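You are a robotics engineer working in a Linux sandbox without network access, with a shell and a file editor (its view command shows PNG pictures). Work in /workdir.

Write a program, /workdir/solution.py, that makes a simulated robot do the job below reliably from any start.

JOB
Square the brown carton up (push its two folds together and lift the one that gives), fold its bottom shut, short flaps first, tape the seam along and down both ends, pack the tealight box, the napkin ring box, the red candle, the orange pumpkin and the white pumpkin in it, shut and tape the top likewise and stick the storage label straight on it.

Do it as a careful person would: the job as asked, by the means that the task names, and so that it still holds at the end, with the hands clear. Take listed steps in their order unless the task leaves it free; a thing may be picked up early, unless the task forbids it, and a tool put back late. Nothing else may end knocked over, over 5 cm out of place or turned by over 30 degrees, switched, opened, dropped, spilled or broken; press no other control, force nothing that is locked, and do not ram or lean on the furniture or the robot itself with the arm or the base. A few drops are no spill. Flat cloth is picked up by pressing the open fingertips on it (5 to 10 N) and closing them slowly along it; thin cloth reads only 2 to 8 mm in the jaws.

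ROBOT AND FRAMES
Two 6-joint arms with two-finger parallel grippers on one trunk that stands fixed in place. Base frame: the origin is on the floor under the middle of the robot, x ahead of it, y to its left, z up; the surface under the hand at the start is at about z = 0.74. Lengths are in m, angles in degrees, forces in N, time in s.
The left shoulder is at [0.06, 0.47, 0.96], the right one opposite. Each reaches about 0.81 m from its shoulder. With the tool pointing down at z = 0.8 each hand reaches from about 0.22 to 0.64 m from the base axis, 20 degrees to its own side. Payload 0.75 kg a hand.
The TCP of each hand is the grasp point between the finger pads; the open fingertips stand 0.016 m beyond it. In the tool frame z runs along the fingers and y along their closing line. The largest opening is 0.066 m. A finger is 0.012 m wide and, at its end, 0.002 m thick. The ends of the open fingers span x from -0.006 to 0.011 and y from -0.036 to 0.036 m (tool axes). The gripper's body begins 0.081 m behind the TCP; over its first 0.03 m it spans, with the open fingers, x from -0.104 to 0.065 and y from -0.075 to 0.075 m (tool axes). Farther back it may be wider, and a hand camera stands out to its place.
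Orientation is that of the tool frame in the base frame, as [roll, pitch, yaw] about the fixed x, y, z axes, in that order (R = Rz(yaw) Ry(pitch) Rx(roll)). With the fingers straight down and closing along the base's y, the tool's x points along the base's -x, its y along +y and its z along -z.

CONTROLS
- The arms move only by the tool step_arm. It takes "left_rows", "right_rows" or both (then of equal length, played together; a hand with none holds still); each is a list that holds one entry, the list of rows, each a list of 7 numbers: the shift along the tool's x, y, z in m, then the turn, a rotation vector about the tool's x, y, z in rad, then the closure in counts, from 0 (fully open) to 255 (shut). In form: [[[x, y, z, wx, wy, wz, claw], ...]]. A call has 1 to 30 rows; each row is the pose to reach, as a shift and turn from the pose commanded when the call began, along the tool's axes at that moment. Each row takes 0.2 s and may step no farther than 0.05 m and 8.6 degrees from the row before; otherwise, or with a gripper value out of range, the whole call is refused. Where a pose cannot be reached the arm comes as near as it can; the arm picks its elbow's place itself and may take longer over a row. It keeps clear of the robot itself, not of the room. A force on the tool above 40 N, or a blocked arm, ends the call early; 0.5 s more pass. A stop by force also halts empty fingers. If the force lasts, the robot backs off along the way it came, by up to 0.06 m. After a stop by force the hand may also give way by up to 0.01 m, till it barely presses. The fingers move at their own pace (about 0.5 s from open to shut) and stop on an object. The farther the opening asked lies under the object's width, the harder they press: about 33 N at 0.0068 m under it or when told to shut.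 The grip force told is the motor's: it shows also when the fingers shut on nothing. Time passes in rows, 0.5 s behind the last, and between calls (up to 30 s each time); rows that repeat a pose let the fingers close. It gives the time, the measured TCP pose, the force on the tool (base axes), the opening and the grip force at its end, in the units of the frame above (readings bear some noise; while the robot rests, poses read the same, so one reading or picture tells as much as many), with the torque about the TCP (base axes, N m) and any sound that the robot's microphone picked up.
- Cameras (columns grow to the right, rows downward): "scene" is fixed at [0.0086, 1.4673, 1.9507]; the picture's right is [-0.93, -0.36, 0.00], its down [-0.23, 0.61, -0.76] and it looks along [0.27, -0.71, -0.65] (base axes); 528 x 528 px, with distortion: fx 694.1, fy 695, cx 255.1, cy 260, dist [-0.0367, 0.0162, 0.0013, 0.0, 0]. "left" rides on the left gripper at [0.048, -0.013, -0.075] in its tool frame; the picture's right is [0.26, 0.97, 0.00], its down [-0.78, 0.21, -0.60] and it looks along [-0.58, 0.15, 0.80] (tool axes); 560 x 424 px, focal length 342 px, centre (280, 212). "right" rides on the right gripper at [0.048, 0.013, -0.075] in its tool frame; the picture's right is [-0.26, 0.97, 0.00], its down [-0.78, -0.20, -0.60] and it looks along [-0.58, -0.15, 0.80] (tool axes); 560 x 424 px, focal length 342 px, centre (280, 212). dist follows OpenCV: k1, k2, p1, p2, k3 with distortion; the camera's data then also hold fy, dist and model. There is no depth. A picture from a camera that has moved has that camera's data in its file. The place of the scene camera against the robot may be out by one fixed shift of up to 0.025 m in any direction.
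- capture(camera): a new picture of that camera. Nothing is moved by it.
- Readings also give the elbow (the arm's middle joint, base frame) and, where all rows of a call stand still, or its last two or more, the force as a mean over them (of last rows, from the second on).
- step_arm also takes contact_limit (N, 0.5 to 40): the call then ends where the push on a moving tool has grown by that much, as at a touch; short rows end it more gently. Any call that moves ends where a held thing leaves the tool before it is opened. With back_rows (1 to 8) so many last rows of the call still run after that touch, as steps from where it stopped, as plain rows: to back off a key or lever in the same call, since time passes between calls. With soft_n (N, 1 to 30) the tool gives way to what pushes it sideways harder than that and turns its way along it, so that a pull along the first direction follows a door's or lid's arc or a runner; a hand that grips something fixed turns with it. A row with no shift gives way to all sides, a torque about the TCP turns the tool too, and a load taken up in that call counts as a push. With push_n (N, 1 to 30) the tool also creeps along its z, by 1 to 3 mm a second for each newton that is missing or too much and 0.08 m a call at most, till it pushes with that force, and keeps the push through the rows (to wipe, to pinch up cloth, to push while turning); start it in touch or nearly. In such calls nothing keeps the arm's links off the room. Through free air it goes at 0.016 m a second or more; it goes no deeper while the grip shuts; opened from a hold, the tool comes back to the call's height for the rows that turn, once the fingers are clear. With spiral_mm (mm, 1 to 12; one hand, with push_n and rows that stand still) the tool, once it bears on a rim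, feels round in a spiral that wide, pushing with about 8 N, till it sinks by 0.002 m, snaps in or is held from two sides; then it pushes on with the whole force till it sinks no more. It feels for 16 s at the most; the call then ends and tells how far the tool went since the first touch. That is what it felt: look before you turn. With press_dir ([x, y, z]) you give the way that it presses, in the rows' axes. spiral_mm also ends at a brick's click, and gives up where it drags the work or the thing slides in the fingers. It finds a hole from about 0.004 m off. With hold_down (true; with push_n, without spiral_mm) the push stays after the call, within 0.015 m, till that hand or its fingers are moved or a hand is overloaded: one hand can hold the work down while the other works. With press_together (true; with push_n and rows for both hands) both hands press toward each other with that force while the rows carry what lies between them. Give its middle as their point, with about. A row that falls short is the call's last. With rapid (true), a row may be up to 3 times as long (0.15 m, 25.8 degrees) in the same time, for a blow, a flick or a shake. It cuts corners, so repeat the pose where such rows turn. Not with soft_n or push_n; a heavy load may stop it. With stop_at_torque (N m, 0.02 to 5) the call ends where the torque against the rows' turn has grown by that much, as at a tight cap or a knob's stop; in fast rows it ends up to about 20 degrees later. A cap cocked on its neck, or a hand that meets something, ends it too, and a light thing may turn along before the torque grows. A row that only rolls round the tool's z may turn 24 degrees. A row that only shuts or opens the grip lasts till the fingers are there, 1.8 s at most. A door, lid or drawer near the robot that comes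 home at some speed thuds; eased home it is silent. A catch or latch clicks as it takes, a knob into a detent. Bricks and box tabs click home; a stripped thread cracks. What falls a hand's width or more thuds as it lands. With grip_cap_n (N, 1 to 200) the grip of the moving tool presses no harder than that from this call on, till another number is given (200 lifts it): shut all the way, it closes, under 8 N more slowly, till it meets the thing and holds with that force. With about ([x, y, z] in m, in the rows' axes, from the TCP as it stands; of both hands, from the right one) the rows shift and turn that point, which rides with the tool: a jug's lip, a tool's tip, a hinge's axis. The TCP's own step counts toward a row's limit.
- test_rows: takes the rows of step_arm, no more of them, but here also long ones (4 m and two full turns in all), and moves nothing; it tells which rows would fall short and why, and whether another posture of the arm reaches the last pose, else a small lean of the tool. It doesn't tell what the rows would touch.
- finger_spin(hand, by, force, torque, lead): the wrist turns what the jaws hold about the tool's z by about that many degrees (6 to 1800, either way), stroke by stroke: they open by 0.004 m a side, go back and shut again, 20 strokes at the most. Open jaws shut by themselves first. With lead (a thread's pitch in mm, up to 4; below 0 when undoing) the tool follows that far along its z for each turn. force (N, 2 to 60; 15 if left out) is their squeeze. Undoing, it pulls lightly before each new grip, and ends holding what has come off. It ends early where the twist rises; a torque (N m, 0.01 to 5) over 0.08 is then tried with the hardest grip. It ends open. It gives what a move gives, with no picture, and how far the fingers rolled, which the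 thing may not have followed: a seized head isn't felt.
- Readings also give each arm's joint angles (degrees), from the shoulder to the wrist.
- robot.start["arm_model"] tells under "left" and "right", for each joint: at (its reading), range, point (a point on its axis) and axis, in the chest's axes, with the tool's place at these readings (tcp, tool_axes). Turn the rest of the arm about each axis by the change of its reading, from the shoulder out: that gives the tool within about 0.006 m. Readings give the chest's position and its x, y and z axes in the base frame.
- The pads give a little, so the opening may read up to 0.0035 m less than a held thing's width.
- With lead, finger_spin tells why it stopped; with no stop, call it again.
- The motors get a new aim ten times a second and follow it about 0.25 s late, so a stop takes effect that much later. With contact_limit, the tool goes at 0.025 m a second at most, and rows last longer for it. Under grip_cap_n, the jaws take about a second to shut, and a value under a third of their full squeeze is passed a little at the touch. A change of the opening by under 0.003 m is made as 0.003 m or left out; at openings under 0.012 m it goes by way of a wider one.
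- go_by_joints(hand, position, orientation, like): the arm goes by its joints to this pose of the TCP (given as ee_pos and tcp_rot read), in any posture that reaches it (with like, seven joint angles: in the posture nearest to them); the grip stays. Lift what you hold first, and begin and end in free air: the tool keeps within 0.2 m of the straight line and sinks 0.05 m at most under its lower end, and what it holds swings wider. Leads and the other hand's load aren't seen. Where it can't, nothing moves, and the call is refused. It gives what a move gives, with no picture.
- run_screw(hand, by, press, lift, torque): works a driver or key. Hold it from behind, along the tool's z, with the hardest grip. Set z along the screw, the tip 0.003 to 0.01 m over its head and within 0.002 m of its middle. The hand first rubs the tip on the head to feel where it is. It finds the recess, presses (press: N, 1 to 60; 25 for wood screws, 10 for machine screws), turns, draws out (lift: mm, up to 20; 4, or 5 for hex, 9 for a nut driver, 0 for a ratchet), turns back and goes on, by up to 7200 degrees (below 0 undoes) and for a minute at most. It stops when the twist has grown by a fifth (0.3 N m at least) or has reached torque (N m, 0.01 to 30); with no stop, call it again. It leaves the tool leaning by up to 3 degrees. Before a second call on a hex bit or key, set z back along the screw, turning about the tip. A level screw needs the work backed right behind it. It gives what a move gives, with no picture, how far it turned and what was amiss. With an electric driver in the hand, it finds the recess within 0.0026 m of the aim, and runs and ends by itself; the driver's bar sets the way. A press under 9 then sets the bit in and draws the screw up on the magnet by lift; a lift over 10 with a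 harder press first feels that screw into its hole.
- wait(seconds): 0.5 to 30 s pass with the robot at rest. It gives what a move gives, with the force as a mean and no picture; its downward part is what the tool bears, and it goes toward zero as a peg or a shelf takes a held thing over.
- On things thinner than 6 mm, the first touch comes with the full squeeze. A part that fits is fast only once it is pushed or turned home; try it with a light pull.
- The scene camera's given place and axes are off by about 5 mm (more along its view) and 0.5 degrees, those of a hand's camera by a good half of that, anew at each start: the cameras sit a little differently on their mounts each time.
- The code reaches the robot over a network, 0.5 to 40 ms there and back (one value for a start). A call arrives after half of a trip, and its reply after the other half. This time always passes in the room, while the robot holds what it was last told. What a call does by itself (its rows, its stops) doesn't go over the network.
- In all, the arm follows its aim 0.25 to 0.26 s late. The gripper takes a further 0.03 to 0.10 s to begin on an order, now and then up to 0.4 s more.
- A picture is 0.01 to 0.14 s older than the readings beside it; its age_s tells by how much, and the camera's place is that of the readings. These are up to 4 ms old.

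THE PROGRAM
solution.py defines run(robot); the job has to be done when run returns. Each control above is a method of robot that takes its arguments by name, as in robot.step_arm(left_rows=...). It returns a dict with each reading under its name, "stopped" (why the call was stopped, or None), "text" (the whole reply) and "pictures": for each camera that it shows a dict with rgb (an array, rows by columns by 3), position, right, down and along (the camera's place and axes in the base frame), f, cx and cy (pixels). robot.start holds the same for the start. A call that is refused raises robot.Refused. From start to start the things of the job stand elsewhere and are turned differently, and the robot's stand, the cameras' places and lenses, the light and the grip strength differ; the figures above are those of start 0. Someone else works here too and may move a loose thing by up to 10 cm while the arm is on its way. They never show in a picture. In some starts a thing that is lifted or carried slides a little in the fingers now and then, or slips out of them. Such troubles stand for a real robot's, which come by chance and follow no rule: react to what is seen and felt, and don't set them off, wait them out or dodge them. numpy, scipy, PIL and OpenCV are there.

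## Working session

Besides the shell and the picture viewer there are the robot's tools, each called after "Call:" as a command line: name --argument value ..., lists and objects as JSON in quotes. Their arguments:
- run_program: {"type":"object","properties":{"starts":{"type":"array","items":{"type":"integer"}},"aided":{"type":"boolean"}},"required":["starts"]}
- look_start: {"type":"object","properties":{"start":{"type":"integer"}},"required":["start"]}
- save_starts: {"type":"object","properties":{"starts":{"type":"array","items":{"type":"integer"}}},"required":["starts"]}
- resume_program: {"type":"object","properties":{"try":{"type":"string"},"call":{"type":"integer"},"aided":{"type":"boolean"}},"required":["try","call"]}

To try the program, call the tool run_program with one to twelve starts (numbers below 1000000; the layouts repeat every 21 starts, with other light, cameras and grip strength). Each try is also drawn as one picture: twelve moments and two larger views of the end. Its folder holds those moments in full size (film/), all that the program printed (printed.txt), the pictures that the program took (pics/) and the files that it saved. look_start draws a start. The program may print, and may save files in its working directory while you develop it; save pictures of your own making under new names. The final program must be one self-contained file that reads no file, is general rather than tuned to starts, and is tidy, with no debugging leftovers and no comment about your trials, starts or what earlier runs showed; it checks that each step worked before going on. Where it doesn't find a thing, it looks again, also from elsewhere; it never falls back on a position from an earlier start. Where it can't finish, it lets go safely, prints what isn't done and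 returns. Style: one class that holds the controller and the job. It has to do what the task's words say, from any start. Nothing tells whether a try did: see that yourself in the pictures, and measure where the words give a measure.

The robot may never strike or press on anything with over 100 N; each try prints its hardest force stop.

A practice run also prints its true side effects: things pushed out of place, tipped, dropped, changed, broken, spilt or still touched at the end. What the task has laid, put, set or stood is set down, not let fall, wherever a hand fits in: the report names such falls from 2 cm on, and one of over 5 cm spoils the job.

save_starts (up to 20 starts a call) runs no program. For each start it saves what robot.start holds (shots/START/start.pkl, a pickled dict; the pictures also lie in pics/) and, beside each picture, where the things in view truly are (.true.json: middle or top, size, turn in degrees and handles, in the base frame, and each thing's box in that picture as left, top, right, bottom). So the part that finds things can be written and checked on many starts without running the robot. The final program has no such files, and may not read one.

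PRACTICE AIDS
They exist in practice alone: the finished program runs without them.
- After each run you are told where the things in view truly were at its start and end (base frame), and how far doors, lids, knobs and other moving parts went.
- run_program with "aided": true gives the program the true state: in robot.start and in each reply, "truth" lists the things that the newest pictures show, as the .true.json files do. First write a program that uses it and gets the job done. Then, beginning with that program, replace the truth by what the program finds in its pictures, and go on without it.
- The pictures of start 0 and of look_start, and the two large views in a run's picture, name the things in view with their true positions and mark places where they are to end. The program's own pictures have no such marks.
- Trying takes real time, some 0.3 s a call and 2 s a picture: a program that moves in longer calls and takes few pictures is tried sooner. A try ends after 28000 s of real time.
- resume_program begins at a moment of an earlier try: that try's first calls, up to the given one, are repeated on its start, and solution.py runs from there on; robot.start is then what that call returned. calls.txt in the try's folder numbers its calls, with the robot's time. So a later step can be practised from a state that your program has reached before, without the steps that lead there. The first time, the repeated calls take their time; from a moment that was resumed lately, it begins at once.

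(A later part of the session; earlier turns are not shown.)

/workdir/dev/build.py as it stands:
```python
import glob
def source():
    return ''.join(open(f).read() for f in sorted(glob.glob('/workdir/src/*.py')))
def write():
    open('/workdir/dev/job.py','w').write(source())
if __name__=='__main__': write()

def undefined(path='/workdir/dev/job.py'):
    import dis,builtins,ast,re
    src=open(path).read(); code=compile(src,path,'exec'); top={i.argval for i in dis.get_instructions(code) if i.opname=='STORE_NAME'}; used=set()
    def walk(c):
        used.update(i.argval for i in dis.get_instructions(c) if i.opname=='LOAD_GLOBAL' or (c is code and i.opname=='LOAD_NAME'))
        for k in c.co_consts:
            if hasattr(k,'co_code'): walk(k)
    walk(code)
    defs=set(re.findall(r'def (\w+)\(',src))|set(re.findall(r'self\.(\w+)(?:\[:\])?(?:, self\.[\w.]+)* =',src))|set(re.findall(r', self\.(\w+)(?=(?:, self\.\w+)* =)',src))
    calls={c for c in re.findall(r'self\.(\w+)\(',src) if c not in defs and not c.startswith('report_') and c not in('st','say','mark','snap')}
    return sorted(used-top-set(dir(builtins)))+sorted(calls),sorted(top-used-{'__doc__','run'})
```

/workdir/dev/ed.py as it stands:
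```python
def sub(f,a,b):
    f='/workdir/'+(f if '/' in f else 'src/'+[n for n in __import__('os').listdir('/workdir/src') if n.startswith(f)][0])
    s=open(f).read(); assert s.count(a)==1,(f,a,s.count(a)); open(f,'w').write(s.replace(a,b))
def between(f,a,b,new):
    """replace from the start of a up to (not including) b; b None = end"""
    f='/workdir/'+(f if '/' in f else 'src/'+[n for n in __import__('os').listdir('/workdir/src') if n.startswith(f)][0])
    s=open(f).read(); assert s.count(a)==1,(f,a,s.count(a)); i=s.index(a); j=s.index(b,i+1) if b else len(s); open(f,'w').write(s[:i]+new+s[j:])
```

```bash
cd /workdir; ls; ls src dev; wc -l src/*.py
```

```text
dev
pics
runs
shots
solution.py
src
start0
dev:
__pycache__
ba0.py
ba1.py
build.py
cal
design_survey.py
dry.py
ed.py
geo.py
go.py
h.py
job.py
kin.py
layouts.py
lg.sh
mont.py
off.py
s.sh
sim.py
sim_stubs.py
sum.sh
t_spot.py
tp.sh
tv.sh
views.py
x_e.py
x_long.py
x_pack.py
x_path.py
x_pry.py
x_stand.py
x_t.py
x_t1.py
x_t2.py
x_t3.py
x_t4.py
x_tape.py
x_turn.py
x_w.py
x_w2.py

src:
00_head.py
10_ctrl.py
15_plan.py
20_calib.py
30_see.py
35_things.py
40_carton.py
50_tape.py
60_pack.py
70_label.py
90_job.py
   240 src/00_head.py
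   447 src/10_ctrl.py
   180 src/15_plan.py
   121 src/20_calib.py
   197 src/30_see.py
    85 src/35_things.py
   430 src/40_carton.py
   318 src/50_tape.py
   152 src/60_pack.py
    99 src/70_label.py
    97 src/90_job.py
  2366 total
```

```bash
cd /workdir; cat src/70_label.py; cat src/90_job.py; cat dev/sim_stubs.py
```

```text
    # ---------------------------------------------------------------- the label

    def fetch_label(self):
        """Pinch the label's free end and draw it off its feeder."""
        arm = self.arms["right"]

        def peel(yaw, pitch):
            rotation = turn(Y, pitch) @ turn(Z, yaw) @ aim(X, Z)
            return [self.things[LABEL] @ at_tip([x, 0, z], rotation)
                    for x, z in ((-0.1, 0.03), (-0.07, 0), (-0.043, -0.004), (-0.055, 0.015), (-0.1, 0.13))]

        arm.claw, arm.point = OPEN, TIP * Z
        options = list(itertools.product((0, 15, -15, 30, -30), (35, 40, 45, 50)))
        plan = self.come_to("right", LABEL, lambda: self.begin("right", peel, options, self.room(LABEL), 0.022))
        self.feeder = self.things[LABEL]
        self.claw(right=closure(0.022))
        for tool in plan.path[1:3]:
            self.move(0.04, exact=True, right=tool)
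        self.grasp("right", LABEL, 200)
        arm.grip = inverse(at_tip([-0.043, 0, 0], turn(Y, -DROOP) @ turn(Z, plan.option[0]) @ aim(X, Z)))
        self.move(0.04, right=plan.path[3:])

    def see_label(self, expected, slope, spread):
        """The label's frame, if the left camera finds its outline and its white face near an expected one."""
        views = []
        for bearing in (0, 25):
            views.append(self.view_of("left", expected[:3, 3], bearing, slope, 0.25))
            frame, quality = self.fit_thing(LABEL, views, expected, spread)
            white = self.top_view(views, frame, (0.055, 0.036), 0.002, lambda view: self.tint(view, "white"))[0].mean()
            self.report_label(f"white {white:.2f}", quality, frame, views)
            if quality > 0.3 and quality + white > 0.7:
                return frame
        return None

    def label_place(self, aside):
        """Frame of the label on the top, along the seam and so far beside it."""
        return self.carton.frame @ pose([-aside, 0, TOP], turn(Z, 90))

    def ready_to_dab(self, aside):
        """Bring the left hand beside the label's place; gives a function that presses so far along from the label's middle."""
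        def bear(x, lean):
            return [self.label_place(aside) @ at_tip([x, 0, z], turn(Y, lean) @ aim(-Z, -Y)) for z in (0.035, 0.014, 0.004)]

        def sweep(lean):
            return [bear(x, lean)[0] for x in (0.09, -0.047)]

        def dab(x):
            self.move(0.06, pushes={"left": 0 * Z}, left=[self.shifted("left", 0.01 * Z), bear(x, lean)[1]])
            self.move(0.03, pushes={"left": -8 * Z}, left=[bear(x, lean)[2]] * 3)

        self.arms["left"].claw, self.arms["left"].point = closure(0.045), TIP * Z
        lean, = self.begin("left", sweep, [(35,), (43,), (51,)]).option
        self.check_carton("left")
        return dab

    def lay_label(self):
        """Lay the label on the top and hold it down while the fingers leave it."""
        def lay(aside):
            return [self.label_place(aside) @ at_tip([x, 0, z], turn(Y, pitch + DROOP), -0.043 * X) @ inverse(arm.grip) for x, z, pitch in (
                (-0.028, 0.11, 20), (-0.028, 0.07, 20), (-0.031, 0.05, 25), (-0.036, 0.025, 38), (-0.038, 0.012, 47),
                (-0.08, 0.012, 47), (-0.12, 0.07, 47))]

        if self.label_aside is not None:
            return
        arm = self.arms["right"]
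        self.see_carton(("left", "left"), skew=0, flaps=0)
        if not arm.holds:
            self.arrange("folding")
            self.fetch_label()
        aside, = self.begin("right", lay, [(-0.044,), (0.044,)], self.room("carton")).option
        frame = self.see_label(self.tool("right") @ arm.grip, 55, (0.003, 0.006, 0, 0, 0, 0.12))
        if frame is None:
            arm.holds, self.things[LABEL] = None, self.feeder
            raise Unfinished("the label is not in the hand")
        arm.grip = inverse(self.tool("right")) @ frame
        path, dab = lay(aside), self.ready_to_dab(aside)
        self.move(0.05, exact=True, right=path[:2])
        self.move(0.03, 20, right=path[2:5])
        self.report_label("laid")
        dab(0.017)
        self.release("right", 0.017)
        self.things[LABEL], self.label_aside = self.label_place(aside), aside
        self.move(0.03, right=path[5:])
        self.report_label("left")
        self.move(0.06, pushes={"left": 0 * Z}, left=self.shifted("left", 0.03 * Z))

    def smooth_label(self):
        """Press the label on all over, and see that it lies straight."""
        self.rest("right")
        if self.troubles:
            self.see_carton(("left", "left"), skew=0, flaps=0)
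        dab, wanted = self.ready_to_dab(self.label_aside), self.label_place(self.label_aside)
        for x in (0.047, 0.03, 0, -0.03, -0.047):
            dab(x)
        self.move(0.06, pushes={"left": 0 * Z}, left=self.shifted("left", 0.03 * Z))
        frame = self.see_label(wanted, 70, (0.008, 0.008, 0.001, 0, 0, 0.1))
        if frame is None or gap(frame, wanted)[1] > 8:
            raise Unfinished("the label is not straight on the top")

    # ---------------------------------------------------------------- the job

    def take_stock(self, views=None):
        """Calibrate the arms and find everything on the table."""
        views = views or self.survey()
        self.balance_colours(views)
        self.table_edge = self.find_table_edge(views)
        carton, quality = self.fit_carton(views, lying_carton(self.spot_flat_carton(views), 2), 0.004, 1, 0, 0)
        self.report_carton(carton, quality, [])
        self.carton, self.things = carton, {}
        for name in [name for name in (GUN, LABEL, *ITEMS) if not self.recognise(name, views)]:
            self.locate("left" if name in ITEMS else "right", name)
        self.fixtures.append(block(self.things[LABEL], [-0.034, -0.061, -0.075], [0.086, 0.061, 0]))

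    def seal(self):
        """Tape the seam, put the gun back and check the tape."""
        if self.gun_out and not self.arms["right"].holds:
            self.tidy_gun()
        if not self.taped:
            self.tape_seam()
        if self.gun_out:
            self.return_gun()
        self.check_tape()

    def back_off(self, hand):
        """Draw a hand away from whatever it is close to."""
        arm = self.arms[hand]
        solids = self.room() + self.arm_solids(OTHER[hand])
        for _ in range(3):
            if self.margin(hand, arm.goal, solids, arm.width) > 0.02:
                return
            ways = [-self.goal(hand)[:3, 2], *[unit(way) for way in itertools.product((0, -1, 1), (0, -1, 1), (1, 0)) if any(way)]]
            chains = [self.follow(hand, arm.goal, [self.shifted(hand, far * way) for far in np.linspace(0.008, 0.048, 6)]) for way in ways]
            self.play({hand: max(filter(None, chains), default=[arm.goal],
                                 key=lambda chain: sum(self.margin(hand, q, solids, arm.width) for q in chain))})

    def recover(self):
        """After a trouble: stop pushing, note what has left the hands, and bring them to rest."""
        self.relax()
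        self.pause(3)
        for hand, arm in self.arms.items():
            if arm.holds and arm.width < HELD_WIDTH.get(arm.holds, ITEM_WIDTH)[0]:
                self.release(hand)
            elif not arm.holds and arm.claw == SHUT:
                self.claw(3, 200, **{hand: closure(0.03)})
        for hand in HANDS:
            self.back_off(hand)
        self.rest("left")
        self.draw_in_gun()
        self.rest("right")

    def attempt(self, step, *details):
        """Do a step, beginning it anew after a trouble; tell whether it got done."""
        for self.troubles in range(TRIES):
            try:
                if self.troubles:
                    self.recover()
                step(*details)
                return True
            except (Unfinished, self.robot.Refused) as trouble:
                self.complain(trouble)
        return False

    def complain(self, trouble):
        print(f"Trouble: {trouble}.")

    def let_go(self):
        """Set down what the hands still hold, and bring them to rest."""
        self.recover()
        if self.arms["right"].holds == GUN:
            self.return_gun()
        for hand, arm in self.arms.items():
            if arm.holds:
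                self.set_down(hand)
        self.rest(*HANDS)

    def work(self):
        def shut(end):
            return [(f"fold the {end}'s short flaps", self.fold_short_flaps), (f"fold the {end}'s long flaps", self.fold_long_flaps),
                    (f"tape the {end} and put the gun back", self.seal)]

        steps = [("find the things", self.take_stock), ("clear the way", self.clear_way), ("square the carton up", self.square_up),
                 ("stand it bottom up", self.stand_up), *shut("bottom"), ("lay it down", self.lay_down), ("set it upright", self.set_upright),
                 *[(f"pack the {name}", self.pack, name) for name in ITEMS], *shut("top"), ("lay the label on", self.lay_label),
                 ("press the label on", self.smooth_label), ("bring the hands clear", self.rest, *HANDS)]
        while steps and self.attempt(*steps[0][1:]):
            steps.pop(0)
        if steps:
            self.attempt(self.let_go)
            print("Not done: " + "; ".join(step[0] for step in steps) + ".")
        else:
            print("The carton is packed, taped and labelled.")


def run(robot):
    CartonPacker(robot).work()
ALL='clear_way;square_up;stand_up;fold_short_flaps;fold_long_flaps;seal;lay_down;set_upright;rest("right");pack_all;fold_short_flaps;fold_long_flaps;seal;lay_label;smooth_label'
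def feel(s,way,most,*hands): s.move(**{h:s.shifted(h,way*most*.4) for h in hands})
Sim.feel=feel; Sim.mark=lambda *a:0
Sim.report_thing=Sim.report_gun=lambda *a,**k:0
Sim.spot=lambda s,name,views,lie,near=None,*a:(near,2)
Sim.fit_thing=lambda s,name,views,frame,*a:(frame,.6)
def grasp(s,hand,name,force,w=None): s.fake_width=np.mean(HELD_WIDTH.get(name,ITEM_WIDTH))+.001; CartonPacker.grasp(s,hand,name,force)
Sim.take_stock=lambda s:0
def complain(s,t): s.worst['T']=s.worst.get('T','')+'|'+str(t)[4:]; print('TROUBLE',t)
Sim.complain=complain
Sim.look_inside=lambda s,n,near,w:w<.1
Sim.check_carton=lambda *a:0
Sim.check_tape=lambda s:setattr(s,"taped",False)
Sim.grasp=grasp
Sim.fake_width=.003
Sim.report_carton=lambda *a:0
Sim.fit_carton=lambda s,v,c,*a,**k:(c,.6)
def upright(s): s.carton=carton_at(s.work_place()@pose(.058*Z),lower=(90,)*4); s.rest('right')
def pack_all(s):
    for n in ITEMS: s.pack(n)
Sim.upright=upright; Sim.pack_all=pack_all
Sim.report_label=lambda *a:0
Sim.fit_thing=lambda s,name,views,frame,*a:(frame,.41)
def closed(s):
    s.upright(); s.carton.upper[:]=90
    for n in ITEMS: s.things.pop(n)
Sim.closed=closed
if os.environ.get('WP'):
    WP=[float(v) for v in os.environ['WP'].split(',')]
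    Sim.work_place=lambda s,*a:pose([*WP[:2],TABLE],turn(Z,WP[2]))
Sim.look=lambda s,h:SimpleNamespace(rgb=1,frame=s.tool(h)@s.arms[h].mount)
Sim.report_dangle=lambda *a:0
Sim.inside=lambda s,f:CartonPacker.inside(s,f)
```

```bash
cd /workdir/dev; python - <<'E'
from ed import *
sub('70','if quality > 0.3 and quality + white > 0.7:','if quality + white > 1:')
E
echo "Sim.see_label=lambda s,e,slope,*a:(s.view_of('left',e[:3,3],0,slope,.25),e)[1]" >> sim_stubs.py
python build.py; time STEPS=work timeout 560 python sim.py 5 0 2 4 7 2>&1 | tail -30
```

```text
5 ok t=927 calls=473 cpu=69 {'ft': '38,-6,35', 'arms_work': 2, 'twist': 0.43, 'up': ' 76 76', 'roll': ' 80,0,0 80,15,15', 'tuck': ' 56 60', 'pft': '38,-3,38', 'lower': -1}
0 ok t=911 calls=462 cpu=70 {'ft': '39,-5,37', 'arms_work': 3, 'lift': 2, 'up': ' 76 76', 'roll': ' 80,0,0 80,15,15', 'tuck': ' 56 61', 'lay': 2, 'twist': 0.42, 'pft': '38,-3,38', 'lower': -1}
2 ok t=993 calls=511 cpu=83 {'ft': '43,-8,32', 'arms_work': 3, 'twist': 0.43, 'up': ' 76 76', 'roll': ' 80,0,0 80,10,15', 'tuck': ' 54 56', 'pft': '40,-2,37', 'lower': -1, 'g': ' p24 p24 f31', 'clamp': -3}
4 ok t=899 calls=461 cpu=58 {'ft': '36,-6,35', 'arms_work': -3, 'up': ' 76 76', 'roll': ' 80,0,0 80,20,15', 'tuck': ' 57 59', 'twist': 0.42, 'pft': '36,-4,38', 'lower': -8}
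7 ok t=935 calls=476 cpu=67 {'ft': '38,-6,35', 'arms_work': 2, 'twist': 0.43, 'up': ' 76 76', 'roll': ' 80,0,0 80,15,15', 'tuck': ' 56 60', 'pft': '38,-3,38', 'lower': -1}
real	3m15.306s
user	5m44.958s
sys	0m0.093s
```

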